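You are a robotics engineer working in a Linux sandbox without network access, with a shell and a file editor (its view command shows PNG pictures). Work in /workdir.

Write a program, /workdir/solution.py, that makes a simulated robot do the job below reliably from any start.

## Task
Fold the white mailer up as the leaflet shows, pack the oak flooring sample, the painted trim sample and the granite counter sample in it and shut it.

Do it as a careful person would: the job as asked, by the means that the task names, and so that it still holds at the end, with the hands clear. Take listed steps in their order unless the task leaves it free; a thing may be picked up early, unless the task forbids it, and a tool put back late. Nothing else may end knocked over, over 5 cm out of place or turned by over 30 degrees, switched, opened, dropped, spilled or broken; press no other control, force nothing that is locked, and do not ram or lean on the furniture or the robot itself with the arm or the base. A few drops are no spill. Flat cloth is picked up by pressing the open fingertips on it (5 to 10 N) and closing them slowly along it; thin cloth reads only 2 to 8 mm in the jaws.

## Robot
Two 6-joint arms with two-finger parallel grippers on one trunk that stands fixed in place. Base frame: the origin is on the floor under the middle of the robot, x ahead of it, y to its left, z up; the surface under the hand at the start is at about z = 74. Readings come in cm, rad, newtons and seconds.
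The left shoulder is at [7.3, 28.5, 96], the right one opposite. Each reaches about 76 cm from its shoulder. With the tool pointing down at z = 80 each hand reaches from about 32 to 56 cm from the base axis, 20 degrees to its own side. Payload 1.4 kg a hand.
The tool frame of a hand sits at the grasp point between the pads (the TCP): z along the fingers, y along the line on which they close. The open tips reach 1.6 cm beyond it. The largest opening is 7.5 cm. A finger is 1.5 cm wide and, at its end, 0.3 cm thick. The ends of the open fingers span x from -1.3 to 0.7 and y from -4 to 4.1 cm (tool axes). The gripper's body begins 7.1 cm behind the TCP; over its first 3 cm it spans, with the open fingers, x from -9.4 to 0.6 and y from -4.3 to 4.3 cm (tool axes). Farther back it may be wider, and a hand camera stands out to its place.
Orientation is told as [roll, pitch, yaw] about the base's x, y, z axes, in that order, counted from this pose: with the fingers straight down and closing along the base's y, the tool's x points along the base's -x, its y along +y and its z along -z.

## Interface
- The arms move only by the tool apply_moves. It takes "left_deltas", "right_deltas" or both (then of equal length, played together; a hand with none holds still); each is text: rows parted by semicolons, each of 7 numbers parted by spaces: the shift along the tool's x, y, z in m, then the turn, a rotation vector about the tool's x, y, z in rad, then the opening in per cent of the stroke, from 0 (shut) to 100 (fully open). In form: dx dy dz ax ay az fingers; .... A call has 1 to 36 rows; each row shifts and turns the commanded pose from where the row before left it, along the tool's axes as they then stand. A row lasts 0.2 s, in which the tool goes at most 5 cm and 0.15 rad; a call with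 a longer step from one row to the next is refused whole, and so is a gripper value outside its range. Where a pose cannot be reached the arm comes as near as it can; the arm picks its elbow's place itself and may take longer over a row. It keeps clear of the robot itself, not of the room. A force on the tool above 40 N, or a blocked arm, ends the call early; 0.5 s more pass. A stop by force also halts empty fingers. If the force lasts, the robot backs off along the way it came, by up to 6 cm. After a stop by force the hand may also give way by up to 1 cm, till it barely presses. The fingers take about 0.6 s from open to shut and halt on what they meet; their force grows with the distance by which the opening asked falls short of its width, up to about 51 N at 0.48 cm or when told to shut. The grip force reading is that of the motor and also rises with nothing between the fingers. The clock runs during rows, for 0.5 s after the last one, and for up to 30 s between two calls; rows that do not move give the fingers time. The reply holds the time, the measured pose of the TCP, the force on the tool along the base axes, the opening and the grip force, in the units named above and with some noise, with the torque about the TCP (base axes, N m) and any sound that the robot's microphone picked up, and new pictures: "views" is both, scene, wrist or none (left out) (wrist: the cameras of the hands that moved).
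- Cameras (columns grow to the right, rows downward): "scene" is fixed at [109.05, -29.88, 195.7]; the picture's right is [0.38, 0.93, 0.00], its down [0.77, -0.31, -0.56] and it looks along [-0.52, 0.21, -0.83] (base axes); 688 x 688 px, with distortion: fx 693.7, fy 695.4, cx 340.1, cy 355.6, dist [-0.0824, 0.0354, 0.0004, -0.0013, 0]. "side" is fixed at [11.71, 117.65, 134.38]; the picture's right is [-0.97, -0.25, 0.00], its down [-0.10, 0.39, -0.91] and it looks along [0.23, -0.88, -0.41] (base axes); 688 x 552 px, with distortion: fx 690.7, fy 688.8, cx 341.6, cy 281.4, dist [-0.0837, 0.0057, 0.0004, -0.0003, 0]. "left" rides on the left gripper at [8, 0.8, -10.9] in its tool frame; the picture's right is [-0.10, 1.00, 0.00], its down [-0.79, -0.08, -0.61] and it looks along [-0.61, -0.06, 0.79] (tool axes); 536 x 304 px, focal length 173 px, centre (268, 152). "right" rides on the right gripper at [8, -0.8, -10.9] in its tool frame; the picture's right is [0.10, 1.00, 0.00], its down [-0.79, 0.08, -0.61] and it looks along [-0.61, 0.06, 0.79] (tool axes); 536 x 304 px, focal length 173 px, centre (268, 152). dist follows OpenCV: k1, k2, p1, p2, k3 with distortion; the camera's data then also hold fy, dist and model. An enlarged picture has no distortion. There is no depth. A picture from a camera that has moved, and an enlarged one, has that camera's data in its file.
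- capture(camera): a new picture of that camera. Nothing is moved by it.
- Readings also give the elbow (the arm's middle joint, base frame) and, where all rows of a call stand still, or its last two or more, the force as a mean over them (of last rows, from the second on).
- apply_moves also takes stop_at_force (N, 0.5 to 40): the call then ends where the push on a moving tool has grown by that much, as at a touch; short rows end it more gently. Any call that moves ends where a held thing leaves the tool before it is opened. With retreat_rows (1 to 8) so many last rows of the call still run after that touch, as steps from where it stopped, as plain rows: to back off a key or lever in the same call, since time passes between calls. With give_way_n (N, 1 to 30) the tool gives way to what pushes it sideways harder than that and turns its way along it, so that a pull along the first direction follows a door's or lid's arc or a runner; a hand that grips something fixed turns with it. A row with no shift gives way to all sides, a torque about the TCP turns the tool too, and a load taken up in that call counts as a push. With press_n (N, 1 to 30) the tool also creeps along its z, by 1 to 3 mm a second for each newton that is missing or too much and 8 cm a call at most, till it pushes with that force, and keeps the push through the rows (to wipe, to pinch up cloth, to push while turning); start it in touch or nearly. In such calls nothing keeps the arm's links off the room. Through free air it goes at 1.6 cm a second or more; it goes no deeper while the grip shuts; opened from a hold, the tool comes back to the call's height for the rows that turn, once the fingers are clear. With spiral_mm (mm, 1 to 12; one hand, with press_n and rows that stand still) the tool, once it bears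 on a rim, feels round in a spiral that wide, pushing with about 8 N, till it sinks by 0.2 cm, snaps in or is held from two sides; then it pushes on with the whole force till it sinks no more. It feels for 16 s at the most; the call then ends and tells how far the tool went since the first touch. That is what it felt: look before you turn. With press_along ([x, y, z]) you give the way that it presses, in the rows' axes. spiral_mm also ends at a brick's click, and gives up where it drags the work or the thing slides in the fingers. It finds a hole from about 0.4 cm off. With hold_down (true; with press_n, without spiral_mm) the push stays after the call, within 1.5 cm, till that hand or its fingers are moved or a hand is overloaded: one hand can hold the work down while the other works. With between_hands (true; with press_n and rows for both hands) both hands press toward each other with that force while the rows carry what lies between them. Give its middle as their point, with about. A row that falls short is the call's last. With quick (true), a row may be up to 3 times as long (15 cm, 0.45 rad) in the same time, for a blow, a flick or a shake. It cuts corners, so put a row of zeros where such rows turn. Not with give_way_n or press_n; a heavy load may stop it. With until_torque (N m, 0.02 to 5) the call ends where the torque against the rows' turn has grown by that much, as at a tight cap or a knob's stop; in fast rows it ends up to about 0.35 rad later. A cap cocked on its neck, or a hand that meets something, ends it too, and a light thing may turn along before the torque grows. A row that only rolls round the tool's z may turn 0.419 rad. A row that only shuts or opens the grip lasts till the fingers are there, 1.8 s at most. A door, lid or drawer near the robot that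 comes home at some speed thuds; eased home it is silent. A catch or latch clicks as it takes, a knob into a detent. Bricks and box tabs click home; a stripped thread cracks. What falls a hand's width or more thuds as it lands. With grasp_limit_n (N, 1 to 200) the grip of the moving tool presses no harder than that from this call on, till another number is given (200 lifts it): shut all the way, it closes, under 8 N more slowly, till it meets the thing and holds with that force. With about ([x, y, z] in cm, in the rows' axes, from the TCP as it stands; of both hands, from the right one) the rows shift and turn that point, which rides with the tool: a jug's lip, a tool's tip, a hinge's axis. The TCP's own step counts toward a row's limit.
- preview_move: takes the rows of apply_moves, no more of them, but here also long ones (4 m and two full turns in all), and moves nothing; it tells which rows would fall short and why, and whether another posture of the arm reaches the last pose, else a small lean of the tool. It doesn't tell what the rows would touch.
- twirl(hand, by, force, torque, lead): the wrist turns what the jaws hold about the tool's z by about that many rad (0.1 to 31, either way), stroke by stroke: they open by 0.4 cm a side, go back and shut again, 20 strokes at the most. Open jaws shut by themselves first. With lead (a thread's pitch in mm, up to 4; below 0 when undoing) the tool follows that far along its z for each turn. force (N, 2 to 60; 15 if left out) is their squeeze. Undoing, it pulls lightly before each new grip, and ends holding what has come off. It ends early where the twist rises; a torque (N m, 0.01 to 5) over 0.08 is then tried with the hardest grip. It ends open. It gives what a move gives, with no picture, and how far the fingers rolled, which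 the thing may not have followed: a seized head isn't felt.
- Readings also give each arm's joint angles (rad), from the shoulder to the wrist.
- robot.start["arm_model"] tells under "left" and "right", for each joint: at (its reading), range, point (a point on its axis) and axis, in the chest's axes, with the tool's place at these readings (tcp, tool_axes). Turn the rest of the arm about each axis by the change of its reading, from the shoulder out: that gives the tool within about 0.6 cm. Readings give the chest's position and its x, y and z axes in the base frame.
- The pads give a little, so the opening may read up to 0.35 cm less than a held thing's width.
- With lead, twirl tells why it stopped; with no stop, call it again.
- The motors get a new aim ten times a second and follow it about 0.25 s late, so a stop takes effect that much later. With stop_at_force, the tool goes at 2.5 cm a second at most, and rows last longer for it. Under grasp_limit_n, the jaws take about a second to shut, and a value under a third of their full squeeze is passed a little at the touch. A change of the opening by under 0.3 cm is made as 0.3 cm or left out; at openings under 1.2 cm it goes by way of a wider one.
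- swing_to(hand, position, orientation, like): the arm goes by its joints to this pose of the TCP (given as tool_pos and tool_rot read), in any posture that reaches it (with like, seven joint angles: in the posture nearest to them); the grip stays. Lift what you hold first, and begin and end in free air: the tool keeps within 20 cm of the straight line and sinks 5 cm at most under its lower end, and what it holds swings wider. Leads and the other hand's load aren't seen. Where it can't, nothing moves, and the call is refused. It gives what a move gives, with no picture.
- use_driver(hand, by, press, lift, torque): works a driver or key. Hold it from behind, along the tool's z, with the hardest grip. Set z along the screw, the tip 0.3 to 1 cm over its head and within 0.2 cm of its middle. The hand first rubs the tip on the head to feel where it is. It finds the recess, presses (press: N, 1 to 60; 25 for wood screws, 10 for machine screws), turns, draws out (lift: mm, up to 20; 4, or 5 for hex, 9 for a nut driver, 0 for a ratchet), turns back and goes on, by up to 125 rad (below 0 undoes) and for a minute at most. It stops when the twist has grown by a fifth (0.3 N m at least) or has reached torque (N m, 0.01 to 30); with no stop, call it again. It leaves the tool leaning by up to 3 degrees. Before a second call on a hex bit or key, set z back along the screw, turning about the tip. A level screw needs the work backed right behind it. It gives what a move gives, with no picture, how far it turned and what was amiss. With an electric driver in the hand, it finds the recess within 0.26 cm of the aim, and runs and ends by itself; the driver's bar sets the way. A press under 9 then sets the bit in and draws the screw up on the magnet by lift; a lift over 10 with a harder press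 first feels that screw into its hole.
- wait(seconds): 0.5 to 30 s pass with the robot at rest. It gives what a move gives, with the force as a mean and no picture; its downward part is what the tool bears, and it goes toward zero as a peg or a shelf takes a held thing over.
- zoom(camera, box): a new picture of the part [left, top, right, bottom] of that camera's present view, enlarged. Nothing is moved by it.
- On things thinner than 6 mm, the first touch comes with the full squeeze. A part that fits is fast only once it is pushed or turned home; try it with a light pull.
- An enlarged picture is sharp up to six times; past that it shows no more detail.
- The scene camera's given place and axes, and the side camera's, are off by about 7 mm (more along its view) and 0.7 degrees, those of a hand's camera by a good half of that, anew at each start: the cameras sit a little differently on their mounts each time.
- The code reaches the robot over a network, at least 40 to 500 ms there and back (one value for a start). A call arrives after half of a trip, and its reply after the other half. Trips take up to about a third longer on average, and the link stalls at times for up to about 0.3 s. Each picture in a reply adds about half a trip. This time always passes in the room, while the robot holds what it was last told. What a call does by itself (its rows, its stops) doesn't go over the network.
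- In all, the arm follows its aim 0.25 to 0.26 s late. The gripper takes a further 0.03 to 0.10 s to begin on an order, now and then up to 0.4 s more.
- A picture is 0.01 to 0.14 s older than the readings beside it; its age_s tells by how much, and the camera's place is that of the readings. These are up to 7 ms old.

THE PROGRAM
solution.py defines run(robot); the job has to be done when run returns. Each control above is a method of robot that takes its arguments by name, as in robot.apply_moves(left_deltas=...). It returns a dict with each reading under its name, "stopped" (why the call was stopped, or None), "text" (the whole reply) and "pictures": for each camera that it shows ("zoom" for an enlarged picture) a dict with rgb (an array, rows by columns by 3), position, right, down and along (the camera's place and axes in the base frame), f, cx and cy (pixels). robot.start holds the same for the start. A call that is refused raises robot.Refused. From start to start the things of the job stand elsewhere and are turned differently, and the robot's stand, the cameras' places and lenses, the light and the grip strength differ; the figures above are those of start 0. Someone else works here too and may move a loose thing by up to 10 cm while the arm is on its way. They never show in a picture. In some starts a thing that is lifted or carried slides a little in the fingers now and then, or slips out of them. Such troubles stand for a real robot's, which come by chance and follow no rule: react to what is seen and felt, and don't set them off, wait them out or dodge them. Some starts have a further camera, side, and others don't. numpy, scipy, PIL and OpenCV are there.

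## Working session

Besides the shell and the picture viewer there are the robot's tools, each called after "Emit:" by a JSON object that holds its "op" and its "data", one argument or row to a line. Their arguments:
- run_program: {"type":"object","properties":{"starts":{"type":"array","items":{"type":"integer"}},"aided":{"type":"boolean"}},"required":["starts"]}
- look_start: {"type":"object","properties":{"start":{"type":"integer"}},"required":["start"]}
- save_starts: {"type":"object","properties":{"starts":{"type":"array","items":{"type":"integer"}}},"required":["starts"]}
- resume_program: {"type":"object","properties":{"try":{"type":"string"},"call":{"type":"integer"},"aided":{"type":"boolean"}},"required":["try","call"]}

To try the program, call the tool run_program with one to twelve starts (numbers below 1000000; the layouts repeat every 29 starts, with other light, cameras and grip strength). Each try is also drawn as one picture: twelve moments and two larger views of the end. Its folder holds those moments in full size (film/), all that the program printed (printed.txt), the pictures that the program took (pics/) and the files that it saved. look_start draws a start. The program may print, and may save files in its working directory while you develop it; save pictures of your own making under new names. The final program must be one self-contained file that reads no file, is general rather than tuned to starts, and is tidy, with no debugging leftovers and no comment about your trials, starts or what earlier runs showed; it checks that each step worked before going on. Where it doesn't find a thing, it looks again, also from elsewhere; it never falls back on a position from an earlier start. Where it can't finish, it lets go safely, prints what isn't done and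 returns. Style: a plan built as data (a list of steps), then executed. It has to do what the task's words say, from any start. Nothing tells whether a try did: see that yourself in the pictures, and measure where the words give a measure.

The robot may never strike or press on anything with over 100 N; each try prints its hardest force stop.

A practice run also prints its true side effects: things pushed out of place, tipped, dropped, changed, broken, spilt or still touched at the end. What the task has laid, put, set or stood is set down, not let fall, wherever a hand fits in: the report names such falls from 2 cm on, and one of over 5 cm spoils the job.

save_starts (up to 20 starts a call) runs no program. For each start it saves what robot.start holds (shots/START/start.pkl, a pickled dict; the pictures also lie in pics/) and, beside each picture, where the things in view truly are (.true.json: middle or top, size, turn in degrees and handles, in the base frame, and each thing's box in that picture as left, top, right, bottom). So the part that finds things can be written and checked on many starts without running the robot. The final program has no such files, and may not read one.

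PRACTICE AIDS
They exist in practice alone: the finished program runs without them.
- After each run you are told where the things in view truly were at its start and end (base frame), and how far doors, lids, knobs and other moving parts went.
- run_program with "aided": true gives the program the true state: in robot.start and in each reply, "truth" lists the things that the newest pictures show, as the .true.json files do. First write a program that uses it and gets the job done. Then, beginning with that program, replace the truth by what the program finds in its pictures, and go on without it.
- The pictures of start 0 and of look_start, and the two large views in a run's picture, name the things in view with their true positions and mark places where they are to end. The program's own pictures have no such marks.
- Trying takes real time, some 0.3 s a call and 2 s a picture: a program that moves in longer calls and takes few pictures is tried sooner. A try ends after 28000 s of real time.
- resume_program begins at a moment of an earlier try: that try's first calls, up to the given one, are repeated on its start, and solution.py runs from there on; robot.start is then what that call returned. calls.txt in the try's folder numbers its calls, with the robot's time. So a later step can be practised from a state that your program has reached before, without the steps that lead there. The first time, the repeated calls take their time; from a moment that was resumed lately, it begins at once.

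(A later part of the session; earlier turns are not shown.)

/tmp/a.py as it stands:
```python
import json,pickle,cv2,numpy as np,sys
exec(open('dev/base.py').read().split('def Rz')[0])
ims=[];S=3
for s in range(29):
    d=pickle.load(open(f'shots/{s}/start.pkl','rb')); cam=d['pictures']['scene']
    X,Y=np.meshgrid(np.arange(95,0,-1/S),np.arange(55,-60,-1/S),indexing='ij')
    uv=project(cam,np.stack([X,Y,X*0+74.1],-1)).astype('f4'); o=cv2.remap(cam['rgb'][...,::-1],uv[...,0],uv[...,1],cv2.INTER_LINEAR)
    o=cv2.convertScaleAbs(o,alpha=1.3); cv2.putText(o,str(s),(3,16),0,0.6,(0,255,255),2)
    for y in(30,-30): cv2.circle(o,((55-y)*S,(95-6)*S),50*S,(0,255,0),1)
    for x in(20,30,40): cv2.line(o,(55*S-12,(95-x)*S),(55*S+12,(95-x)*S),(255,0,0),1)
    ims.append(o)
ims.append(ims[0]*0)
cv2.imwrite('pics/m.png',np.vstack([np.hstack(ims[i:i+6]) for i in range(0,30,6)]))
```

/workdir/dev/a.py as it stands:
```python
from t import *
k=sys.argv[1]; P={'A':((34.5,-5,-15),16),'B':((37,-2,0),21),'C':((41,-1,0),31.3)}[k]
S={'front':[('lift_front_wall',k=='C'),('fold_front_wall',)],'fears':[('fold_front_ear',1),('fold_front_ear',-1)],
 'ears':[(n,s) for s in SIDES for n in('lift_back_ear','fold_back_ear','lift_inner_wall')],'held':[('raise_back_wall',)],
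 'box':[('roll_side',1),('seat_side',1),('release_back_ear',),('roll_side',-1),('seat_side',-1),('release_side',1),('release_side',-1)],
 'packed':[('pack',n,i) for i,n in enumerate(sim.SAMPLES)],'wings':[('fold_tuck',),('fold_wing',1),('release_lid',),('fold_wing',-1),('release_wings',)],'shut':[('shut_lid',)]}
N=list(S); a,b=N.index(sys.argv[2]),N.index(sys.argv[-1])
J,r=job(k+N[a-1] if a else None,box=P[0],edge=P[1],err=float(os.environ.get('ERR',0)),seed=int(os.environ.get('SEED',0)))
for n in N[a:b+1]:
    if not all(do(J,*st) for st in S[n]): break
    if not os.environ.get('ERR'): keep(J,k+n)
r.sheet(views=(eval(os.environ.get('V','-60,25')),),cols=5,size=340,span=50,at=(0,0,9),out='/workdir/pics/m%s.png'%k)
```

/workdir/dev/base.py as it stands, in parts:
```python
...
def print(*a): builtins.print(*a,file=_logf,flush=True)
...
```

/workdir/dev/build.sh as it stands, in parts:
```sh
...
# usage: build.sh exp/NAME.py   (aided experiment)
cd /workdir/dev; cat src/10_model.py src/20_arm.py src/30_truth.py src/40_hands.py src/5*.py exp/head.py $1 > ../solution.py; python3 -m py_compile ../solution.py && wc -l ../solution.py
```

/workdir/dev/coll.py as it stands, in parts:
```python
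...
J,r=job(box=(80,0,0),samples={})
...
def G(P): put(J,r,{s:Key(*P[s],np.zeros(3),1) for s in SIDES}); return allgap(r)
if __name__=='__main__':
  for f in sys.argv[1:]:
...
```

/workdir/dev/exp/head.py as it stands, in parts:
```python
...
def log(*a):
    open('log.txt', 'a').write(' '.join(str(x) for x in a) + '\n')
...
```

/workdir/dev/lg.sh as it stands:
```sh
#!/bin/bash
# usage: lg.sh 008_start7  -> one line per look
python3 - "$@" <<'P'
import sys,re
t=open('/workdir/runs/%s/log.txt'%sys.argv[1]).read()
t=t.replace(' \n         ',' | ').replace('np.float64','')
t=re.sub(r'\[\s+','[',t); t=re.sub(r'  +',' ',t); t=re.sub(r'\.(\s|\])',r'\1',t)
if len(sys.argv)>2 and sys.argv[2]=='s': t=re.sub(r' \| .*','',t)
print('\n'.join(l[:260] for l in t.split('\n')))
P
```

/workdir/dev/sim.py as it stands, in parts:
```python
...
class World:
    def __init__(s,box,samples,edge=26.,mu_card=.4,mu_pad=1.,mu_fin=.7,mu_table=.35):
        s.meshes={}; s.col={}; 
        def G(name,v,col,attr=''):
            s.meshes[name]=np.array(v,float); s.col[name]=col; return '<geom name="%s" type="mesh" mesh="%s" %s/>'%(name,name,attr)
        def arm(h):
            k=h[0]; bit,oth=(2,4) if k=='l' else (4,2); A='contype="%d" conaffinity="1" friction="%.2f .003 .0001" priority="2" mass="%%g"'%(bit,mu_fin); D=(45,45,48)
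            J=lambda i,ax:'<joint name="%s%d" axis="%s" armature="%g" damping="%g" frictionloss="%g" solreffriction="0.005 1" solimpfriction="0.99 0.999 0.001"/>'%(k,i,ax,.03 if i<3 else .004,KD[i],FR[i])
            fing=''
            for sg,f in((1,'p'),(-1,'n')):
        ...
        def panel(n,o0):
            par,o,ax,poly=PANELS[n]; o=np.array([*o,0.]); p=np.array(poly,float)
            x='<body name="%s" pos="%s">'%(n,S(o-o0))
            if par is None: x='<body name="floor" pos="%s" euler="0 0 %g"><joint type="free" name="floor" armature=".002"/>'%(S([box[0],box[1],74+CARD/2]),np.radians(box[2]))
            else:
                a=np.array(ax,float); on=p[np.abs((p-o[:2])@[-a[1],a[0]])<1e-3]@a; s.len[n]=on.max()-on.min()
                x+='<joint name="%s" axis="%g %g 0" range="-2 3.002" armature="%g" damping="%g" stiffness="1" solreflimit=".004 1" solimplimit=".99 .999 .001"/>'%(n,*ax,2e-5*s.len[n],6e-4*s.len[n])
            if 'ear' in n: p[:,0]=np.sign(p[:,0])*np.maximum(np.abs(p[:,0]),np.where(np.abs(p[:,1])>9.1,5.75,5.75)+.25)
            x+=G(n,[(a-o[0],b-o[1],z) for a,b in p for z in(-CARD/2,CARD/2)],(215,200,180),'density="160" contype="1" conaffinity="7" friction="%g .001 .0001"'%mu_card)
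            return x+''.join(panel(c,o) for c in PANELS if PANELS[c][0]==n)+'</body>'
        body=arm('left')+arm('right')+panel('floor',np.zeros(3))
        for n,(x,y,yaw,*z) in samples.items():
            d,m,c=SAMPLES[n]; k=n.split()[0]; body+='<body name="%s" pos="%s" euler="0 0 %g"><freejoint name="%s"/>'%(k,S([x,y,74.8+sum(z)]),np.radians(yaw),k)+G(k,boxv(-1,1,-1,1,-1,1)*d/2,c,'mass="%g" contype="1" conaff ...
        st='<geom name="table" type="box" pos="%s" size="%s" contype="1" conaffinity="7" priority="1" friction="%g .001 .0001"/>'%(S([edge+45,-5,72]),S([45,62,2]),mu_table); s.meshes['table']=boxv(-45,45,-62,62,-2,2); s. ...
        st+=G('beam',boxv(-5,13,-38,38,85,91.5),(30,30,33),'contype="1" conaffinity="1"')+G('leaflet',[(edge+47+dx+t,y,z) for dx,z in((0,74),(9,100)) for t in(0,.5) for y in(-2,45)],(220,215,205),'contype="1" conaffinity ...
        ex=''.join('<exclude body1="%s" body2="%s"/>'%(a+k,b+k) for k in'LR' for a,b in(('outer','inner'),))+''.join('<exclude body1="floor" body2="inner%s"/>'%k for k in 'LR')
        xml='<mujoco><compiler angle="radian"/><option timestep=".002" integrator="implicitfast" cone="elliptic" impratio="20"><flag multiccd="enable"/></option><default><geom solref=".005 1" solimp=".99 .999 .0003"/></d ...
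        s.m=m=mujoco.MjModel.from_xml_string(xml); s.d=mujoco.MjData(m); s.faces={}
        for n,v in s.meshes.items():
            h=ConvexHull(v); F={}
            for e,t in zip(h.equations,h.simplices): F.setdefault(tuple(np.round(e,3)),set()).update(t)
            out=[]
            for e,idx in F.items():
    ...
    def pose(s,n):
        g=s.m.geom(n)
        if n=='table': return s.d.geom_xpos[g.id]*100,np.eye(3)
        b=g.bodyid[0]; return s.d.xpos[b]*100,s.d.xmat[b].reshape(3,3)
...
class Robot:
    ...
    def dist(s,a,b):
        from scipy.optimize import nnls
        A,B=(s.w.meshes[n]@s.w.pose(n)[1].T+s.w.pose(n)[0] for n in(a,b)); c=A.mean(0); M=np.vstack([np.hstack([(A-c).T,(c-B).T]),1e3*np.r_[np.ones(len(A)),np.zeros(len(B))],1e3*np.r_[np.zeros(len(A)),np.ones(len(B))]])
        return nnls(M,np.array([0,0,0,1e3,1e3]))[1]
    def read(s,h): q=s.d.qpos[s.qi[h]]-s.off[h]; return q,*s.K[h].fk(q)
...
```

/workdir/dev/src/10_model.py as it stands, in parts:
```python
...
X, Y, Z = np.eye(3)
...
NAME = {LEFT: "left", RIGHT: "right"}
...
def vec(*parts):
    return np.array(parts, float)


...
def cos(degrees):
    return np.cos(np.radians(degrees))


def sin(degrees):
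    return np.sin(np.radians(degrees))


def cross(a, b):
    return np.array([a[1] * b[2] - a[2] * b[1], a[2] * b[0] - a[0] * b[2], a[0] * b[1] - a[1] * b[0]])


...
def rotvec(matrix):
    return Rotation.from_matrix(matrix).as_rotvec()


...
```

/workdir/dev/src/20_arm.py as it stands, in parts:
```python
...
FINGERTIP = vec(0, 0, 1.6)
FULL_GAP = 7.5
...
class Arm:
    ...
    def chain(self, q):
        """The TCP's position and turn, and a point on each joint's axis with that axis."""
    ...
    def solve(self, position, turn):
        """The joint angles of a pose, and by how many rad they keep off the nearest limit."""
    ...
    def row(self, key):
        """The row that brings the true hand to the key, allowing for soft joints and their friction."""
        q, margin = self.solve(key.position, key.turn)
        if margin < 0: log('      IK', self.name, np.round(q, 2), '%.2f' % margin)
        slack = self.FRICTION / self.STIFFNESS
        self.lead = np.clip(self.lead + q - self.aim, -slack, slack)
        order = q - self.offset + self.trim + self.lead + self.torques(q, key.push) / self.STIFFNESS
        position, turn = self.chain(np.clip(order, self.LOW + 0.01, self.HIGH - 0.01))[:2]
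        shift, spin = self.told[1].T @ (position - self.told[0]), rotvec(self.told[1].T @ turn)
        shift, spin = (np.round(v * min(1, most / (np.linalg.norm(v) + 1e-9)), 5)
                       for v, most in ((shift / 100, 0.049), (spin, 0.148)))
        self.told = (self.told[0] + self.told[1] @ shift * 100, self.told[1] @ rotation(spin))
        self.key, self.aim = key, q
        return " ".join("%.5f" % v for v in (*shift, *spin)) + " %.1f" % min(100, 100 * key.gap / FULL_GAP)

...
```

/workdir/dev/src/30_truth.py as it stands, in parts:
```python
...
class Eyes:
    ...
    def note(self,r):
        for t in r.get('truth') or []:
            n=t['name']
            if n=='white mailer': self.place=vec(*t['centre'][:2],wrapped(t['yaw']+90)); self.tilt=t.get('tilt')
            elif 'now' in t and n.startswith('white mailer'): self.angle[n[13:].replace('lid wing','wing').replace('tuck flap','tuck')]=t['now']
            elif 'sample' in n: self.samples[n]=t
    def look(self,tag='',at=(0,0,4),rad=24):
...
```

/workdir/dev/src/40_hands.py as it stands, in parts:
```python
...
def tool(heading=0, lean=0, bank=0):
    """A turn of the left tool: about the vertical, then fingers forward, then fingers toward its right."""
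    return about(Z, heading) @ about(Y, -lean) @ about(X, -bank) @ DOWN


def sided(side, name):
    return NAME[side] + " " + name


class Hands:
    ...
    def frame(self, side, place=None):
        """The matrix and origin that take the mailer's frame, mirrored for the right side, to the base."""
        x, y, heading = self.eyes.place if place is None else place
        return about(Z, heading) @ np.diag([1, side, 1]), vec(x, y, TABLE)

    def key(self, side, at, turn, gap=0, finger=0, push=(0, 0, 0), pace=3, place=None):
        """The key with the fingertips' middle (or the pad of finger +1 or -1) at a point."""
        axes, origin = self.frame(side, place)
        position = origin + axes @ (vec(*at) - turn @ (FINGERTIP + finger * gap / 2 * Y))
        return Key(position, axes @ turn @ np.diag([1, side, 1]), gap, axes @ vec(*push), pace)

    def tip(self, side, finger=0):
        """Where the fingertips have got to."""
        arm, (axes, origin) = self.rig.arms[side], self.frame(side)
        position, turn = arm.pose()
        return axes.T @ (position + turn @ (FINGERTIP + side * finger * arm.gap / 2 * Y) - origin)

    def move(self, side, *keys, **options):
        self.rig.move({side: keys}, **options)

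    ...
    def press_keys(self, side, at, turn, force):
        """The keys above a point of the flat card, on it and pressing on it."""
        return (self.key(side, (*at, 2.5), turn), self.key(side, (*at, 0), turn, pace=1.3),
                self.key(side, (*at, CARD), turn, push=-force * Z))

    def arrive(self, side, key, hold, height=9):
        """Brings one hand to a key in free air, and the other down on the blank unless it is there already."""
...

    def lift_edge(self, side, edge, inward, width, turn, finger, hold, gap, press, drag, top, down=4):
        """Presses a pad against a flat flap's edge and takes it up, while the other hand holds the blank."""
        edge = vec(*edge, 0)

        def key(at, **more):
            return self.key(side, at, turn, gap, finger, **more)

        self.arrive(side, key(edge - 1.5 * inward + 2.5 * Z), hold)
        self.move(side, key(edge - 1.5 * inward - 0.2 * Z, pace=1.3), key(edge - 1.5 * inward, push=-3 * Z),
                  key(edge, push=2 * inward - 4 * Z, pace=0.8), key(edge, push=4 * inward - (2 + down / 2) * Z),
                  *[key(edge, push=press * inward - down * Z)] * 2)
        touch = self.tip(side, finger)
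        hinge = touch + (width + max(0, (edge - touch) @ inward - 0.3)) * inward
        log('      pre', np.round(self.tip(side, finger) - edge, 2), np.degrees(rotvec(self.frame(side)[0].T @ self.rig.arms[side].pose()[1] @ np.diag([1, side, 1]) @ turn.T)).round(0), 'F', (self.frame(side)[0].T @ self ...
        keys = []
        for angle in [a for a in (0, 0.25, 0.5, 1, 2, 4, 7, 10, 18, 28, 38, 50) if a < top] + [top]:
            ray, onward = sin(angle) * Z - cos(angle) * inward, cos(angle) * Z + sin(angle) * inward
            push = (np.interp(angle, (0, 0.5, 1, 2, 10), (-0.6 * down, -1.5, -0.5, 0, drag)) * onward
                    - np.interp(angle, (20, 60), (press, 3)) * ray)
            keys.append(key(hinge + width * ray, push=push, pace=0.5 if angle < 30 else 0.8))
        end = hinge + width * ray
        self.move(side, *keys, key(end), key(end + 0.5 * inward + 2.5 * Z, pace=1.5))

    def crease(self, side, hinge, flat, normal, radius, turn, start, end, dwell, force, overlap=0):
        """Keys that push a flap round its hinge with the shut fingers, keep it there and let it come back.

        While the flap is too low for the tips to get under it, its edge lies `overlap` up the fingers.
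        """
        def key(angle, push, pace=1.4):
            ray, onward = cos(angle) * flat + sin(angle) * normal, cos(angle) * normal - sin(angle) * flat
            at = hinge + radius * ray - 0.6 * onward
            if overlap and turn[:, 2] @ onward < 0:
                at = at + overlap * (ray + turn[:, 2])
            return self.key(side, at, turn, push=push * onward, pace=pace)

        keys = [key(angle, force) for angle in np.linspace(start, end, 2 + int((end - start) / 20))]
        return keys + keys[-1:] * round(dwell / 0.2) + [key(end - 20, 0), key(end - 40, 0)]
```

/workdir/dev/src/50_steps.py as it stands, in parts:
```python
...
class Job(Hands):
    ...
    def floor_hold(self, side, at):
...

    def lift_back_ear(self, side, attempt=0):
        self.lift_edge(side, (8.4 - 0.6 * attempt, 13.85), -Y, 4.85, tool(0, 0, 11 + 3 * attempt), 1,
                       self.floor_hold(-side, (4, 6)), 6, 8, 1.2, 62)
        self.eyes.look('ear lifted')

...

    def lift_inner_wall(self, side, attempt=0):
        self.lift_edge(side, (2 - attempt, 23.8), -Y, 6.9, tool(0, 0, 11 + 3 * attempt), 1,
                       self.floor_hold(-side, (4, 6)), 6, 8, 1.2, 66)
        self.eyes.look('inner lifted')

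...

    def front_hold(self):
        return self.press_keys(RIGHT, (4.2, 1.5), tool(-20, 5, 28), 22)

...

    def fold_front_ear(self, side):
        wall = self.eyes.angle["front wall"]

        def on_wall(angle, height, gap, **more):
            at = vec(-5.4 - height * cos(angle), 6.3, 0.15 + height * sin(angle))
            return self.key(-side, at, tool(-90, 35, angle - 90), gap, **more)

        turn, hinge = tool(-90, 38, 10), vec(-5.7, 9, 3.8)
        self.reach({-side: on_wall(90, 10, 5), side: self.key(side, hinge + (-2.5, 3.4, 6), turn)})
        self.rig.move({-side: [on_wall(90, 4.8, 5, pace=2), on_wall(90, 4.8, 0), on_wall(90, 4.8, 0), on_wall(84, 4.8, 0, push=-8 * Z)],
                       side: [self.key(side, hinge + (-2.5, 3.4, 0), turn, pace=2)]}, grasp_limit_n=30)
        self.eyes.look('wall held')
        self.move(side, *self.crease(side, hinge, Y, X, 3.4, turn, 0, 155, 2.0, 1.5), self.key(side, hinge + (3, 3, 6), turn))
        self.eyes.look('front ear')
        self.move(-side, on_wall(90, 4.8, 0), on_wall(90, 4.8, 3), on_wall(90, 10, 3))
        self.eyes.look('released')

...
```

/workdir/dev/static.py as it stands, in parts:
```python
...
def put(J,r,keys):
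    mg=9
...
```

```bash
cd /workdir/dev; ./lg.sh 017_start9 | cut -c1-200; ./lg.sh 017_start25 | cut -c1-200 | head -32
```

```text
start 9 [42.3 -3.1 8 ]
== slide_to [array([40., -2., 3])] call 0
0 slid t6 [40.1 -2.2 3 ] tilt 0 | l tip [-1.6 12.9 4.6] gap 0.00 F [1 0 -1] r tip [-1.6 -12.5 4.5] gap 0.00 F [5 2 -1]
== lift_front_wall [True] call 6
 pre [0.59 0.68 -0.69] [2 -0 1] F [-4 0 1]
1 front lifted t19 [40.1 -2.2 3 ] tilt 0 fw=10 | l tip [-5.5 4.3 8.3] gap 7.48 F [-1 0 -2] r tip [4 -1.5 -0.2] gap 0.00 F [3 0 22]
== lift_front_wall [True] call 13
 pre [0.9 0.65 -0.57] [1 -0 0] F [-4 4 2]
2 front lifted t29 [40.1 -2.2 3 ] tilt 0 fw=22 | l tip [-4.9 4.4 8.6] gap 7.48 F [-3 2 -0] r tip [4 -1.5 -0.2] gap 0.00 F [2 -0 21]
== fold_front_wall [] call 19
3 front over t41 [40.1 -2.2 3 ] tilt 0 fw=140 lfe=-11 rfe=-11 | l tip [-1.6 5.7 3.3] gap 0.00 F [-6 2 9] r tip [3.9 -4.2 -0.2] gap 0.00 F [2 -0 20]
4 front folded t43 [40.1 -2.2 3 ] tilt 0 fw=79 lfe=-1 rfe=-1 | l tip [-5.6 6.5 10.1] gap 0.00 F [2 -0 -3] r tip [3.9 -4.2 -0.2] gap 0.00 F [2 -0 22]
== fold_front_ear [1] call 28
5 wall held t53 [40.1 -3 -3 ] tilt 0 fw=88 | l tip [-9.6 12.3 3.5] gap 0.00 F [1 0 -1] r tip [-5.3 -6.2 4.6] gap 0.27 F [3 1 8]
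6 front ear t59 [40.4 -3.2 -4 ] tilt 0 lfe=92 | l tip [-2.9 11.8 10 ] gap 0.00 F [2 -1 -2] r tip [-5.5 -6.1 4.6] gap 0.27 F [-1 -0 7]
7 released t61 [40.6 -3.4 -6 ] tilt 0 fw=79 | l tip [-3.5 11.8 9.9] gap 0.00 F [0 -0 -1] r tip [-5.2 -6.2 10.5] gap 2.97 F [0 0 -2]
== fold_front_ear [-1] call 37
8 wall held t68 [40.9 -2.8 -2 ] tilt 0 fw=84 lfe=86 | l tip [-5.7 6.4 4.2] gap 0.27 F [4 -1 6] r tip [-9.1 -12.4 3.5] gap 0.00 F [-0 -0 1]
9 front ear t74 [41.2 -2.5 1 ] tilt 0 rfe=83 | l tip [-5.6 6.5 4.2] gap 0.27 F [1 -0 7] r tip [-3 -12.1 10.1] gap 0.00 F [1 -1 -3]
10 released t76 [41.3 -2.4 3 ] tilt 0 fw=79 | l tip [-5 6.4 10.3] gap 2.97 F [-2 0 -2] r tip [-3.5 -12.1 10.1] gap 0.00 F [-0 -0 0]
== lift_back_ear [1] call 46
 pre [-0 -0.25 0.1 ] [1 -0 -1] F [3 6 4]
11 ear lifted t90 [41.3 -2.4 3 ] tilt 0 lbe=23 | l tip [8.3 8 6.7] gap 6.02 F [-0 0 -1] r tip [3.8 -6.1 -0.1] gap 0.00 F [1 1 22]
== fold_back_ear [1] call 53
12 ear folded t98 [41.3 -2.4 2 ] tilt 0 lbe=89 | l tip [8.2 9 8.4] gap 0.00 F [-4 0 -3] r tip [3.9 -6 -0.1] gap 0.00 F [1 -1 22]
== lift_inner_wall [1] call 58
 pre [0 0.17 0.01] [1 0 -0] F [-3 9 5]
13 inner lifted t108 [41.3 -2.4 2 ] tilt 0 lwt=5 liw=11 | l tip [2.4 16.6 9.8] gap 5.99 F [-1 1 -0] r tip [3.9 -6 -0.1] gap 0.00 F [2 0 22]
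== lift_inner_wall [1] call 64
 pre [-0.15 -1.84 0.06] [-2 1 -1] F [-0 3 2]
14 inner lifted t119 [41.3 -2.4 2 ] tilt 0 low=34 lwt=16 liw=23 | l tip [0.9 14.5 9.8] gap 5.99 F [-0 1 -2] r tip [3.9 -6 -0.1] gap 0.00 F [1 -0 22]
== lift_back_ear [-1] call 70
 pre [-0.33 -3.57 0.31] [-4 -0 -2] F [-2 2 3]
15 ear lifted t133 [45.7 -13.7 23 ] tilt 0 lbe=77 low=10 lwt=7 liw=12 | l tip [5.9 16.6 -0.3] gap 0.00 F [1 -1 21] r tip [6.5 5.5 7.9] gap 5.99 F [-6 -3 -0]
== lift_back_ear [-1] call 77
 IK right [0.16 1.33 0.29 1.57 -0.22 -0.18] -0.03
 IK right [0.1 1.36 0.24 1.62 -0.23 -0.31] -0.08
 IK right [0.1 1.39 0.24 1.58 -0.23 -0.31] -0.16
 IK right [0.1 1.43 0.24 1.55 -0.23 -0.31] -0.33
 IK right [0.1 1.46 0.24 1.52 -0.23 -0.31] -0.51
 IK right [0.1 1.46 0.24 1.52 -0.23 -0.31] -0.51
 IK right [0.1 1.46 0.24 1.52 -0.23 -0.31] -0.51
 IK right [0.1 1.46 0.24 1.52 -0.23 -0.31] -0.51
 IK right [0.1 1.46 0.24 1.52 -0.23 -0.31] -0.51
 IK right [0.1 1.46 0.24 1.52 -0.23 -0.31] -0.51
 IK right [0.1 1.46 0.24 1.52 -0.23 -0.31] -0.51
 IK right [0.1 1.46 0.24 1.52 -0.23 -0.31] -0.51
 IK right [0.1 1.46 0.24 1.52 -0.23 -0.31] -0.51
 IK right [0.1 1.46 0.24 1.52 -0.23 -0.31] -0.51
 IK right [0.1 1.46 0.24 1.52 -0.23 -0.31] -0.51
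 IK right [0.1 1.46 0.24 1.52 -0.23 -0.31] -0.51
 IK right [0.1 1.48 0.24 1.5 -0.23 -0.31] -0.50
 IK right [0.1 1.49 0.24 1.48 -0.23 -0.31] -0.49
 IK right [0.1 1.51 0.24 1.47 -0.23 -0.31] -0.49
 IK right [0.1 1.5 0.24 1.47 -0.23 -0.31] -0.49
 IK right [0.11 1.5 0.24 1.47 -0.23 -0.3 ] -0.46
 IK right [0.12 1.5 0.24 1.47 -0.23 -0.29] -0.44
 IK right [0.12 1.5 0.24 1.47 -0.23 -0.29] -0.44
 IK right [0.12 1.5 0.24 1.47 -0.23 -0.29] -0.44
 IK right [0.12 1.5 0.24 1.47 -0.23 -0.29] -0.44
 pre [-3.49 -3.25 0.21] [-1 -1 0] F [-8 3 7]
 IK right [0.13 1.5 0.24 1.47 -0.23 -0.28] -0.40
 IK right [0.13 1.5 0.24 1.47 -0.24 -0.28] -0.35
 IK right [0.13 1.5 0.24 1.47 -0.24 -0.28] -0.31
 IK right [0.14 1.5 0.24 1.47 -0.24 -0.27] -0.27
 IK right [0.14 1.5 0.24 1.47 -0.24 -0.27] -0.23
 IK right [0.15 1.5 0.24 1.47 -0.24 -0.26] -0.18
 IK right [0.15 1.5 0.24 1.47 -0.24 -0.26] -0.14
 IK right [0.15 1.5 0.24 1.47 -0.24 -0.26] -0.10
 IK right [0.16 1.49 0.24 1.47 -0.24 -0.25] -0.06
 IK right [0.16 1.49 0.24 1.47 -0.24 -0.25] -0.01
 IK right [0.16 1.49 0.24 1.47 -0.24 -0.25] -0.01
 IK right [0.16 1.49 0.24 1.47 -0.24 -0.25] -0.01
 IK right [0.16 1.49 0.24 1.47 -0.24 -0.25] -0.01
 IK right [0.16 1.49 0.24 1.47 -0.24 -0.25] -0.01
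 IK right [0.16 1.49 0.24 1.47 -0.24 -0.25] -0.02
 IK right [0.16 1.48 0.24 1.48 -0.24 -0.25] -0.02
 IK right [0.16 1.48 0.24 1.48 -0.24 -0.24] -0.02
 IK right [0.16 1.47 0.24 1.49 -0.24 -0.24] -0.02
 IK right [0.17 1.46 0.24 1.49 -0.24 -0.24] -0.02
 IK right [0.17 1.46 0.24 1.5 -0.24 -0.24] -0.02
 IK right [0.17 1.45 0.24 1.51 -0.24 -0.24] -0.02
 IK right [0.18 1.44 0.24 1.51 -0.24 -0.23] -0.02
 IK right [0.18 1.44 0.24 1.52 -0.24 -0.23] -0.02
 IK right [0.19 1.43 0.24 1.53 -0.24 -0.22] -0.01
 IK right [0.19 1.42 0.24 1.53 -0.24 -0.21] -0.01
 IK right [0.2 1.42 0.24 1.54 -0.24 -0.21] -0.01
 IK right [0.21 1.41 0.24 1.54 -0.24 -0.2 ] -0.00
 IK right [0.21 1.41 0.24 1.54 -0.24 -0.2 ] -0.00
 IK right [0.21 1.39 0.24 1.56 -0.24 -0.19] -0.03
 IK right [0.22 1.36 0.24 1.58 -0.24 -0.19] -0.05
16 ear lifted t149 [45.7 -13.7 24 ] tilt 0 | l tip [3.6 6.3 -0.3] gap 0.00 F [0 1 23] r tip [6.3 -4.6 8.1] gap 5.99 F [-6 -2 0]
== lift_back_ear [-1] call 84
 IK right [0.22 1.34 0.24 1.61 -0.24 -0.19] -0.07
 IK right [0.15 1.35 0.24 1.62 -0.26 -0.27] -0.09
 IK right [0.08 1.36 0.24 1.64 -0.28 -0.35] -0.10
 IK right [0.08 1.4 0.24 1.6 -0.28 -0.35] -0.17
 IK right [0.08 1.43 0.24 1.57 -0.28 -0.35] -0.34
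 IK right [0.08 1.46 0.24 1.54 -0.28 -0.35] -0.52
 IK right [0.08 1.48 0.24 1.52 -0.28 -0.35] -0.51
 IK right [0.08 1.49 0.24 1.51 -0.28 -0.35] -0.51
 IK right [0.08 1.51 0.24 1.49 -0.28 -0.35] -0.50
 IK right [0.08 1.51 0.24 1.5 -0.28 -0.35] -0.50
 IK right [0.09 1.51 0.24 1.49 -0.28 -0.34] -0.47
 IK right [0.11 1.51 0.24 1.49 -0.28 -0.32] -0.45
 IK right [0.11 1.51 0.24 1.49 -0.28 -0.32] -0.45
 IK right [0.11 1.51 0.24 1.49 -0.28 -0.32] -0.45
 IK right [0.11 1.51 0.24 1.49 -0.28 -0.32] -0.45
 pre [-3.33 -1.71 0.16] [1 -2 0] F [1 6 8]
 IK right [0.11 1.5 0.24 1.49 -0.28 -0.32] -0.40
 IK right [0.11 1.5 0.24 1.49 -0.28 -0.32] -0.35
 IK right [0.11 1.5 0.24 1.49 -0.28 -0.32] -0.31
 IK right [0.11 1.5 0.24 1.49 -0.28 -0.32] -0.26
 IK right [0.11 1.5 0.24 1.49 -0.28 -0.32] -0.22
 IK right [0.12 1.5 0.24 1.49 -0.28 -0.32] -0.17
 IK right [0.12 1.5 0.24 1.49 -0.28 -0.31] -0.12
 IK right [0.12 1.5 0.24 1.49 -0.28 -0.31] -0.08
 IK right [0.12 1.5 0.24 1.49 -0.28 -0.31] -0.08
 IK right [0.12 1.5 0.24 1.49 -0.28 -0.31] -0.08
 IK right [0.12 1.5 0.24 1.5 -0.28 -0.31] -0.08
 IK right [0.12 1.49 0.24 1.5 -0.28 -0.31] -0.08
 IK right [0.12 1.49 0.24 1.5 -0.28 -0.31] -0.08
 IK right [0.12 1.49 0.24 1.5 -0.28 -0.31] -0.08
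 IK right [0.12 1.48 0.24 1.51 -0.28 -0.31] -0.08
 IK right [0.12 1.48 0.24 1.52 -0.28 -0.31] -0.08
 IK right [0.12 1.47 0.24 1.52 -0.28 -0.31] -0.08
 IK right [0.13 1.46 0.24 1.53 -0.28 -0.31] -0.08
 IK right [0.13 1.45 0.24 1.53 -0.28 -0.3 ] -0.08
 IK right [0.13 1.45 0.24 1.54 -0.28 -0.3 ] -0.08
 IK right [0.14 1.44 0.24 1.55 -0.28 -0.29] -0.08
 IK right [0.14 1.43 0.24 1.55 -0.29 -0.29] -0.07
 IK right [0.15 1.43 0.24 1.56 -0.29 -0.28] -0.06
 IK right [0.16 1.42 0.24 1.56 -0.29 -0.27] -0.06
 IK right [0.17 1.41 0.24 1.56 -0.29 -0.26] -0.05
 IK right [0.17 1.41 0.24 1.56 -0.29 -0.26] -0.05
 IK right [0.17 1.39 0.24 1.59 -0.29 -0.26] -0.06
 IK right [0.17 1.37 0.24 1.61 -0.29 -0.26] -0.08
17 ear lifted t160 [45.9 -13.7 25 ] tilt 0 | l tip [3.6 6.2 -0.3] gap 0.00 F [0 1 23] r tip [6.3 -6.2 6.9] gap 5.99 F [-3 -1 -0]
== lift_back_ear [-1] call 90
 IK right [0.17 1.34 0.24 1.63 -0.29 -0.26] -0.11
 IK right [0.12 1.36 0.24 1.65 -0.31 -0.32] -0.11
 IK right [0.07 1.37 0.24 1.66 -0.32 -0.39] -0.13
 IK right [0.07 1.4 0.24 1.63 -0.32 -0.39] -0.18
 IK right [0.07 1.44 0.24 1.6 -0.32 -0.39] -0.37
 IK right [0.07 1.47 0.24 1.57 -0.32 -0.39] -0.56
 IK right [0.07 1.48 0.24 1.55 -0.32 -0.39] -0.55
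 IK right [0.07 1.5 0.24 1.53 -0.32 -0.39] -0.55
 IK right [0.07 1.51 0.24 1.52 -0.32 -0.39] -0.54
 IK right [0.07 1.51 0.24 1.52 -0.32 -0.39] -0.54
 IK right [0.08 1.51 0.24 1.52 -0.33 -0.38] -0.51
 IK right [0.09 1.51 0.24 1.51 -0.33 -0.36] -0.48
 IK right [0.09 1.51 0.24 1.51 -0.33 -0.36] -0.48
 IK right [0.09 1.51 0.24 1.51 -0.33 -0.36] -0.48
 IK right [0.09 1.51 0.24 1.51 -0.33 -0.36] -0.48
 pre [-2.58 -1.73 0.17] [2 -4 1] F [-3 5 8]
 IK right [0.09 1.51 0.24 1.51 -0.33 -0.36] -0.44
 IK right [0.1 1.51 0.24 1.52 -0.33 -0.36] -0.40
 IK right [0.1 1.51 0.24 1.52 -0.33 -0.36] -0.35
 IK right [0.1 1.51 0.24 1.52 -0.33 -0.36] -0.31
 IK right [0.1 1.5 0.24 1.52 -0.33 -0.35] -0.27
 IK right [0.1 1.5 0.24 1.52 -0.33 -0.35] -0.22
 IK right [0.11 1.5 0.24 1.52 -0.33 -0.35] -0.18
 IK right [0.11 1.5 0.24 1.52 -0.33 -0.35] -0.18
 IK right [0.11 1.5 0.24 1.52 -0.33 -0.35] -0.18
 IK right [0.11 1.5 0.24 1.52 -0.33 -0.35] -0.18
 IK right [0.11 1.5 0.24 1.52 -0.33 -0.35] -0.18
 IK right [0.11 1.5 0.24 1.52 -0.33 -0.35] -0.18
 IK right [0.11 1.49 0.24 1.53 -0.33 -0.35] -0.18
 IK right [0.11 1.49 0.24 1.53 -0.33 -0.35] -0.18
 IK right [0.11 1.48 0.24 1.54 -0.33 -0.35] -0.18
 IK right [0.11 1.47 0.24 1.54 -0.33 -0.34] -0.18
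 IK right [0.11 1.47 0.24 1.55 -0.33 -0.34] -0.18
 IK right [0.12 1.46 0.24 1.56 -0.33 -0.34] -0.18
 IK right [0.12 1.45 0.24 1.56 -0.33 -0.33] -0.18
 IK right [0.12 1.45 0.24 1.57 -0.33 -0.33] -0.17
 IK right [0.13 1.44 0.24 1.57 -0.33 -0.32] -0.16
 IK right [0.14 1.43 0.24 1.58 -0.33 -0.32] -0.16
 IK right [0.14 1.43 0.24 1.58 -0.33 -0.31] -0.15
 IK right [0.15 1.42 0.24 1.58 -0.33 -0.3 ] -0.14
 IK right [0.15 1.42 0.24 1.58 -0.33 -0.3 ] -0.14
 IK right [0.16 1.4 0.24 1.61 -0.33 -0.3 ] -0.15
 IK right [0.16 1.37 0.24 1.63 -0.34 -0.29] -0.17
18 ear lifted t171 [46 -13.7 25 ] tilt 0 | l tip [3.5 6.3 -0.3] gap 0.00 F [-0 1 22] r tip [5.4 -6.2 6.2] gap 5.99 F [-7 -1 1]
GAVE UP

start 25 [39.4 3.9 -9 ]
== slide_to [array([36., 1., -3])] call 0
0 slid t9 [36.6 1.7 -3 ] tilt 0 | l tip [-2.4 12 4.5] gap 0.00 F [-0 -0 -3] r tip [-2 -13.5 4.5] gap 0.00 F [1 0 -1]
== lift_front_wall [True] call 6
 pre [0.41 0.4 -0.41] [1 0 0] F [-5 -0 -0]
1 front lifted t22 [36.6 1.7 -3 ] tilt 0 fw=17 | l tip [-5.4 4.1 8.3] gap 7.50 F [3 -3 -1] r tip [3.8 -1.5 -0.1] gap 0.00 F [1 -0 23]
== fold_front_wall [] call 13
2 front over t34 [39.5 2.1 -17 ] tilt 0 fw=8 | l tip [-12.4 5.4 0.7] gap 0.00 F [-8 4 3] r tip [3.5 -4.5 -0 ] gap 0.00 F [3 -2 22]
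3 front folded t36 [39.5 2.1 -17 ] tilt 0 fw=21 | l tip [-5.2 6.3 10.7] gap 0.00 F [1 -1 -1] r tip [3.5 -4.5 -0 ] gap 0.00 F [2 -3 22]
== fold_front_ear [1] call 22
4 wall held t46 [39.4 2.2 -17 ] tilt 0 | l tip [-8.5 12.2 3.6] gap 0.00 F [0 0 0] r tip [-7.2 -9.9 1.9] gap 0.00 F [2 0 -1]
5 front ear t52 [39.4 2.2 -17 ] tilt 0 | l tip [-2.7 12.2 10.1] gap 0.00 F [4 0 -1] r tip [-7.2 -9.9 1.9] gap 0.00 F [2 0 -1]
6 released t54 [39.4 2.2 -17 ] tilt 0 | l tip [-2.7 12.2 10.1] gap 0.00 F [0 -1 0] r tip [-5.3 -6.3 10.5] gap 3.01 F [1 0 -4]
== fold_front_ear [-1] call 31
7 wall held t61 [39.4 2.2 -17 ] tilt 0 | l tip [-8.2 7.3 2.7] gap 0.00 F [5 -1 -2] r tip [-8.2 -12.4 3.5] gap 0.00 F [0 0 1]
8 front ear t66 [39.4 2.2 -17 ] tilt 0 | l tip [-8.3 7.3 2.7] gap 0.00 F [1 0 0] r tip [-2.7 -12 9.8] gap 0.00 F [1 1 -2]
9 released t69 [39.4 2.2 -17 ] tilt 0 | l tip [-5.1 6.4 10.4] gap 3.01 F [3 -1 -3] r tip [-2.7 -12 9.8] gap 0.00 F [1 1 1]
== slide_to [array([36., 1., -3])] call 40
10 slid t77 [36.9 0.9 -9 ] tilt 0 | l tip [-3.9 12.3 4.4] gap 0.00 F [0 -0 -2] r tip [-1.1 -12.9 4.5] gap 0.00 F [-0 -0 -1]
== lift_back_ear [1] call 46
 pre [-0.06 -0.27 0.09] [0 0 -1] F [-2 8 3]
11 ear lifted t89 [36.9 0.9 -9 ] tilt 0 lbe=25 | l tip [8.5 7.8 7.9] gap 6.04 F [0 -0 -1] r tip [3.4 -6.3 -0.1] gap 0.00 F [2 -0 21]
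== fold_back_ear [1] call 53
12 ear folded t97 [36.9 0.9 -9 ] tilt 0 lbe=90 | l tip [8.6 9 8.7] gap 0.00 F [-2 -1 -2] r tip [3.4 -6.3 -0.1] gap 0.00 F [2 -1 23]
== lift_inner_wall [1] call 58
 pre [-0.03 0.09 -0.02] [1 -0 -1] F [2 7 4]
13 inner lifted t107 [36.9 0.9 -9 ] tilt 0 lwt=12 liw=3 | l tip [2.1 16.6 9.8] gap 5.98 F [2 0 -1] r tip [3.5 -6.3 -0.1] gap 0.00 F [2 1 22]
== lift_inner_wall [1] call 64
 pre [-0.05 -2.02 0.1 ] [-3 0 -1] F [1 3 0]
14 inner lifted t118 [36.9 0.9 -9 ] tilt 0 low=35 lwt=27 liw=11 | l tip [1.1 14.2 10.2] gap 5.98 F [-2 2 -1] r tip [3.5 -6.2 -0 ] gap 0.00 F [1 -1 21]
== lift_inner_wall [1] call 70
 pre [-0.37 -2.97 0.05] [-5 1 -1] F [-1 2 2]
```

```bash
cd /workdir/dev
cat > rho.py <<'E'
from coll import *
def comp(s,k,finger):
    a=J.rig.arms[s]; q,m=a.solve(k.position,k.turn); p,T,pts,ax=a.chain(q); tip=p+T@(FINGERTIP+s*finger*k.gap/2*Y); Jm=np.cross(ax,tip-pts); return Jm.T@(Jm/a.STIFFNESS[:,None]),m
def show(tag,s,at,turn,gap,finger,inward,place):
    k=J.key(s,at,turn,gap,finger,place=place); C,m=comp(s,k,finger); d=J.frame(s,place)[0]@inward; K=np.linalg.inv(C); f=K@d
    put(J,r,{s:J.key(s,vec(*at)-1.2*inward+1.5*Z,turn,gap,finger,place=place)}); b=min(r.dist(r.m.geom(a).name,'beam') for a in r.own[NAME[s]])
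    print('%-34s Cxx %.2f Cxz %.2f Czz %.2f | stuck: Fx %.1f N/cm, N/Fh %.2f | fly slope %.2f margin %.2f beam %.1f'%(tag,d@C@d,d@C@Z,Z@C@Z,f@d,-f[2]/np.hypot(*f[:2]),(Z@C@d)/(d@C@d),m,b))
if __name__=='__main__':
  for p in((37,-2,0),(41,-2,3)):
    show('ear',1,(8.4,13.85,0),tool(0,0,11),6,1,-Y,p); show('inner',1,(2,23.8,0),tool(0,0,11),6,1,-Y,p)
  for lean in(0,12): show('front run17 lean %d'%lean,1,(-12.46,4,0),tool(-90,lean,-11),7.5,-1,X,(37.2,-4,-6))
  for p in((36,-4,-15),(36,-4,-25),(36,0,-25),(36,-7,-25),(38,0,0)):
    for lean in(-8,0,8): show('front R %s lean %d'%(p,lean),-1,(-12.46,4,0),tool(-90,lean,-11),7.5,-1,X,p)
E
python3 rho.py
```

```text
ear                                Cxx 0.56 Cxz 0.10 Czz 0.32 | stuck: Fx 1.9 N/cm, N/Fh 0.33 | fly slope 0.18 margin 0.68 beam 22.3
inner                              Cxx 0.45 Cxz 0.05 Czz 0.20 | stuck: Fx 2.3 N/cm, N/Fh 0.24 | fly slope 0.11 margin 0.96 beam 15.9
ear                                Cxx 0.58 Cxz 0.11 Czz 0.36 | stuck: Fx 1.8 N/cm, N/Fh 0.32 | fly slope 0.19 margin 0.40 beam 25.5
inner                              Cxx 0.48 Cxz 0.06 Czz 0.23 | stuck: Fx 2.2 N/cm, N/Fh 0.25 | fly slope 0.12 margin 0.89 beam 18.6
front run17 lean 0                 Cxx 0.55 Cxz 0.13 Czz 0.20 | stuck: Fx 2.2 N/cm, N/Fh 0.54 | fly slope 0.23 margin 1.04 beam 5.2
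front run17 lean 12                Cxx 0.61 Cxz 0.17 Czz 0.21 | stuck: Fx 2.1 N/cm, N/Fh 0.77 | fly slope 0.28 margin 0.97 beam 5.2
front R (36, -4, -15) lean -8      Cxx 0.43 Cxz 0.04 Czz 0.18 | stuck: Fx 2.4 N/cm, N/Fh 0.21 | fly slope 0.09 margin 0.86 beam 5.2
front R (36, -4, -15) lean 0       Cxx 0.44 Cxz 0.05 Czz 0.16 | stuck: Fx 2.4 N/cm, N/Fh 0.28 | fly slope 0.12 margin 1.04 beam 4.5
front R (36, -4, -15) lean 8       Cxx 0.45 Cxz 0.07 Czz 0.16 | stuck: Fx 2.4 N/cm, N/Fh 0.36 | fly slope 0.15 margin 0.87 beam 3.7
front R (36, -4, -25) lean -8      Cxx 0.44 Cxz 0.02 Czz 0.20 | stuck: Fx 2.3 N/cm, N/Fh 0.08 | fly slope 0.04 margin 0.75 beam 6.4
front R (36, -4, -25) lean 0       Cxx 0.44 Cxz 0.02 Czz 0.18 | stuck: Fx 2.3 N/cm, N/Fh 0.10 | fly slope 0.05 margin 0.96 beam 5.4
front R (36, -4, -25) lean 8       Cxx 0.44 Cxz 0.02 Czz 0.18 | stuck: Fx 2.3 N/cm, N/Fh 0.13 | fly slope 0.06 margin 0.98 beam 4.2
front R (36, 0, -25) lean -8       Cxx 0.47 Cxz 0.01 Czz 0.24 | stuck: Fx 2.1 N/cm, N/Fh 0.05 | fly slope 0.02 margin 0.64 beam 6.4
front R (36, 0, -25) lean 0        Cxx 0.47 Cxz 0.01 Czz 0.22 | stuck: Fx 2.1 N/cm, N/Fh 0.06 | fly slope 0.02 margin 0.86 beam 5.5
front R (36, 0, -25) lean 8        Cxx 0.47 Cxz 0.01 Czz 0.22 | stuck: Fx 2.1 N/cm, N/Fh 0.07 | fly slope 0.03 margin 1.08 beam 4.5
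front R (36, -7, -25) lean -8      Cxx 0.42 Cxz 0.02 Czz 0.17 | stuck: Fx 2.4 N/cm, N/Fh 0.12 | fly slope 0.05 margin 0.83 beam 6.3
front R (36, -7, -25) lean 0       Cxx 0.42 Cxz 0.03 Czz 0.15 | stuck: Fx 2.4 N/cm, N/Fh 0.15 | fly slope 0.06 margin 1.03 beam 5.2
front R (36, -7, -25) lean 8       Cxx 0.42 Cxz 0.03 Czz 0.15 | stuck: Fx 2.4 N/cm, N/Fh 0.20 | fly slope 0.08 margin 0.86 beam 4.0
front R (38, 0, 0) lean -8         Cxx 0.50 Cxz 0.09 Czz 0.19 | stuck: Fx 2.3 N/cm, N/Fh 0.41 | fly slope 0.18 margin 0.90 beam 5.8
front R (38, 0, 0) lean 0          Cxx 0.53 Cxz 0.11 Czz 0.18 | stuck: Fx 2.2 N/cm, N/Fh 0.53 | fly slope 0.21 margin 1.08 beam 5.6
front R (38, 0, 0) lean 8          Cxx 0.56 Cxz 0.14 Czz 0.18 | stuck: Fx 2.2 N/cm, N/Fh 0.67 | fly slope 0.25 margin 0.95 beam 5.4
```

```bash
cd /workdir/dev; python3 - <<'E'
s=open('src/40_hands.py').read()
a=s.index("    def lift_edge"); b=s.index("    def crease")
s=s[:a]+'''    def lift_edge(self, side, hinge, inward, width, start, top, turn, finger, hold, gaps, drag, overhang=False):
        """Presses a pad against a flap's edge and takes it up, while the other hand holds the blank."""
        def ray(angle):
            return sin(angle) * Z - cos(angle) * inward

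        def key(at, angle=0, **more):
            return self.key(side, at, turn, np.interp(angle, (25, 65), gaps), finger, **more)

        press, rise = 8, width * sin(start)
        overlap = 1.3 if overhang else np.clip(rise - 0.4, 0, 1.3)
        edge = vec(*hinge, 0) + width * ray(start) + overlap * turn[:, 2]
        self.arrive(side, key(edge - 1.2 * inward + (2.2 + overlap) * Z), hold)
        if overhang or rise > 0.7:
            self.move(side, key(edge - 1.2 * inward, pace=1.3), key(edge, pace=0.8))
            angles, down = np.arange(start, top, 7), 0
        else:
            down = 4
            self.move(side, key(edge - 1.2 * inward - 0.2 * Z, pace=1.3), key(edge - 1.2 * inward, push=-3 * Z),
                      key(edge, push=-down * Z, pace=0.8), *(key(edge, push=share * press * inward - down * Z) for share in (0, 0.5, 1)))
            log('      pre', np.round(self.tip(side, finger) - edge, 2), np.degrees(rotvec(self.frame(side)[0].T @ self.rig.arms[side].pose()[1] @ np.diag([1, side, 1]) @ turn.T)).round(0), 'F', (self.frame(side)[0].T @ self.rig.arms[side].force).round(0))
            edge = self.tip(side, finger) + max(0, (edge - self.tip(side, finger)) @ inward - 0.3) * inward
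            angles = (0, 0.25, 0.5, 1, 2, 4, 7, 10, *range(18, top, 10))
        centre = edge - width * ray(start * (not down))
        keys = [key(centre + width * ray(angle), angle, pace=0.5 if angle < 30 else 0.9,
                    push=np.interp(angle, (0, 0.5, 1, 2, 10), (-0.6 * down, -0.4 * down, -0.1 * down, 0, drag)) * ray(angle + 90)
                    - np.interp(angle, (20, 60), (press, 3)) * ray(angle)) for angle in (*angles, top)]
        end = centre + width * ray(top)
        if os.environ.get('SPLIT', '1') == '1' and width > 7:
            out = []
            for part in np.array_split(np.arange(len(keys)), [len(keys) - 8, len(keys) - 6, len(keys) - 4, len(keys) - 2]):
                if len(part):
                    self.move(side, *(keys[i] for i in part)); self.eyes.note(self.rig.reply)
                    out.append('%.0f:%.0f %s' % ((*angles, top)[part[-1]], self.eyes.angle['front wall'], np.round(self.tip(side, finger), 1)))
            log('      arc', *out); keys = []
        self.move(side, *keys, key(end, top), key(end - 0.5 * inward + (2 + overlap) * Z, top, pace=1.5))

'''+s[b:]
s=s.replace("def crease(self, side, hinge, flat, normal, radius, turn, start, end, dwell, force, overlap=0):","def crease(self, side, hinge, flat, normal, radius, turn, start, end, dwell, force, overlap=0, bear=0):")
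s=s.replace("return keys + keys[-1:] * round(dwell / 0.2) +","return keys + [keys[-1]._replace(push=keys[-1].push - bear * Z)] * round(dwell / 0.2) +")
open('src/40_hands.py','w').write(s)
s=open('src/50_steps.py').read()
s=s.replace("""        self.lift_edge(side, (8.4 - 0.6 * attempt, 13.85), -Y, 4.85, tool(0, 0, 11 + 3 * attempt), 1,
                       self.floor_hold(-side, (4, 6)), 6, 8, 1.2, 62)""","""        self.lift_edge(side, (8.4 - 0.6 * attempt, 9), -Y, 4.85, self.eyes.angle[sided(side, "back ear")], 72,
                       tool(0, 0, 11 + 3 * attempt), 1, self.floor_hold(-side, (4, 6)), (6, 5), 1.5)""")
s=s.replace("""        self.lift_edge(side, (2 - attempt, 23.8), -Y, 6.9, tool(0, 0, 11 + 3 * attempt), 1,
                       self.floor_hold(-side, (4, 6)), 6, 8, 1.2, 66)""","""        self.lift_edge(side, (2 - attempt, 16.9), -Y, 6.9, self.inner_rise(side), 66,
                       tool(0, 0, 11 + 3 * attempt), 1, self.floor_hold(-side, (4, 6)), (6, 6), 1.6)""")
s=s.replace("    def lift_inner_wall(",'''    def inner_rise(self, side):
        return sum(self.eyes.angle[sided(side, name)] for name in ("outer wall", "wall top", "inner wall"))

    def lift_inner_wall(''')
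a=s.index("    def front_hold"); b=s.index("    def fold_front_ear")
s=s[:a]+'''    def front_hold(self, side, y):
        return self.press_keys(side, (4.2, y), tool(-20, 5, 28), 21)

    def lift_front_wall(self, side, overhang, attempt=0):
        self.lift_edge(side, (-5.4, 4 + 0.4 * attempt), X, 7.06, self.eyes.angle["front wall"], 76, tool(-90, 0, -11), -1,
                       self.front_hold(-side, 1.5), (FULL_GAP, 2.5), 2.5, overhang)
        self.eyes.look('front lifted')

    def fold_front_wall(self, side):
        turn, hinge = tool(-90, 30, 0), vec(-5.4, 6, 0.15)
        keys = self.crease(side, hinge, -X, Z, 5, turn, self.eyes.angle["front wall"], 155, 5.0, 3, 2, 9)
        self.arrive(side, self.key(side, hinge + (-8, 0, 6), turn), self.front_hold(-side, 4), 6)
        self.move(side, self.key(side, hinge + (-8, 0, 1.2), turn, pace=2), *keys[:-2])
        self.eyes.look('front over')
        self.move(side, *keys[-2:], self.key(side, hinge + (0, 0, 10), turn))
        self.eyes.look('front folded')

'''+s[b:]
open('src/50_steps.py','w').write(s)
s=open('a.py').read()
s=s.replace("('lift_front_wall',k=='C'),('fold_front_wall',)","('lift_front_wall',-1,k=='C'),('fold_front_wall',-1)").replace("'A':((34.5,-5,-15),16),'B':((37,-2,0),21)","'A':((35.5,-4,-20),16),'B':((38.5,-3,-18),21)")
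open('a.py','w').write(s)
s=open('sim.py').read()
s=s.replace("""range="-2 3.002" armature="%g\"""","""range="-2 %g" armature="%g\"""").replace("%(n,*ax,2e-5*s.len[n]","%(n,*ax,2.47 if n=='front' else 3.002,2e-5*s.len[n]").replace("mu_fin=.7","mu_fin=1.")
s=s.replace("st+=G('beam'","st+=G('beam'").replace("[(edge+47+dx+t,y,z) for dx,z in((0,74),(9,100)) for t in(0,.5) for y in(-2,45)]","[(edge+47+dx+t,y,z) for dx,z in((0,74),(9,100)) for t in(0,.5) for y in(0,45)]")
open('sim.py','w').write(s)
s=open('src/20_arm.py').read()
s=s.replace("if margin < 0: log('      IK'","if margin < 0 and not getattr(self, 'warned', 0): self.warned = 1; log('      IK'")
open('src/20_arm.py','w').write(s)
E
export QUIET=x GAP=1; for k in A B; do (python3 a.py $k front box 2>&1 | cut -c1-200 | grep -v "^      pre" > $k.txt &) ; done; sleep 45; cat A.txt; grep "==" B.txt | cut -d'|' -f1
```

```text
      arc 7:5 [-12.4   4.2   0.9] 18:1 [-9.3  3.5  2.7] 38:1 [-8.9  3.7  4.5] 58:1 [-8.1  3.7  6.1] 76:1 [-6.5  3.9  6.8]
-1 front lifted t18 [ 36.   -4.3 -17.1] tilt 0 
== lift_front_wall (-1, False) 18s el:7.3/rw1/lelb@16.0 beam:3.7/rw2/beam@7.5 hh:4.4/lrail/rnbase@10.1 | lblade>floor 24 rblade>table 12 rpad>front 8
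TROUBLE force right 48 []
== fold_front_wall (-1,) 7s el:8.1/rw1/lelb@18.8 beam:0.6/rw2/beam@23.9 | lblade>floor 23 rblade>table 39
== lift_front_wall (-1, False) 18s el:7.1/rw4/lelb@3.8 hh:4.1/lrail/rnweb@12.0 
== fold_front_wall (-1,) 18s hh:5.7/lfore/rrail@19.0 el:6.8/rmotor/lelb@19.0 beam:3.5/rw2/beam@24.1 
== fold_front_ear (1,) 15s  
== fold_front_ear (-1,) 13s  
== lift_back_ear (1,) 14s hh:4.9/lnbase/rrail@76.0 
== fold_back_ear (1,) 8s  
== lift_inner_wall (1,) 11s  
== lift_back_ear (-1,) 13s hh:4.6/lrail/rrail@99.4 
== fold_back_ear (-1,) 8s  
== lift_inner_wall (-1,) 11s  
== raise_back_wall () 23s  
== roll_side (1,) 16s  
== seat_side (1,) 3s  
== release_back_ear () 2s  
== roll_side (-1,) 16s  
== seat_side (-1,) 3s  
== release_side (1,) 2s  
== release_side (-1,) 2s  
```

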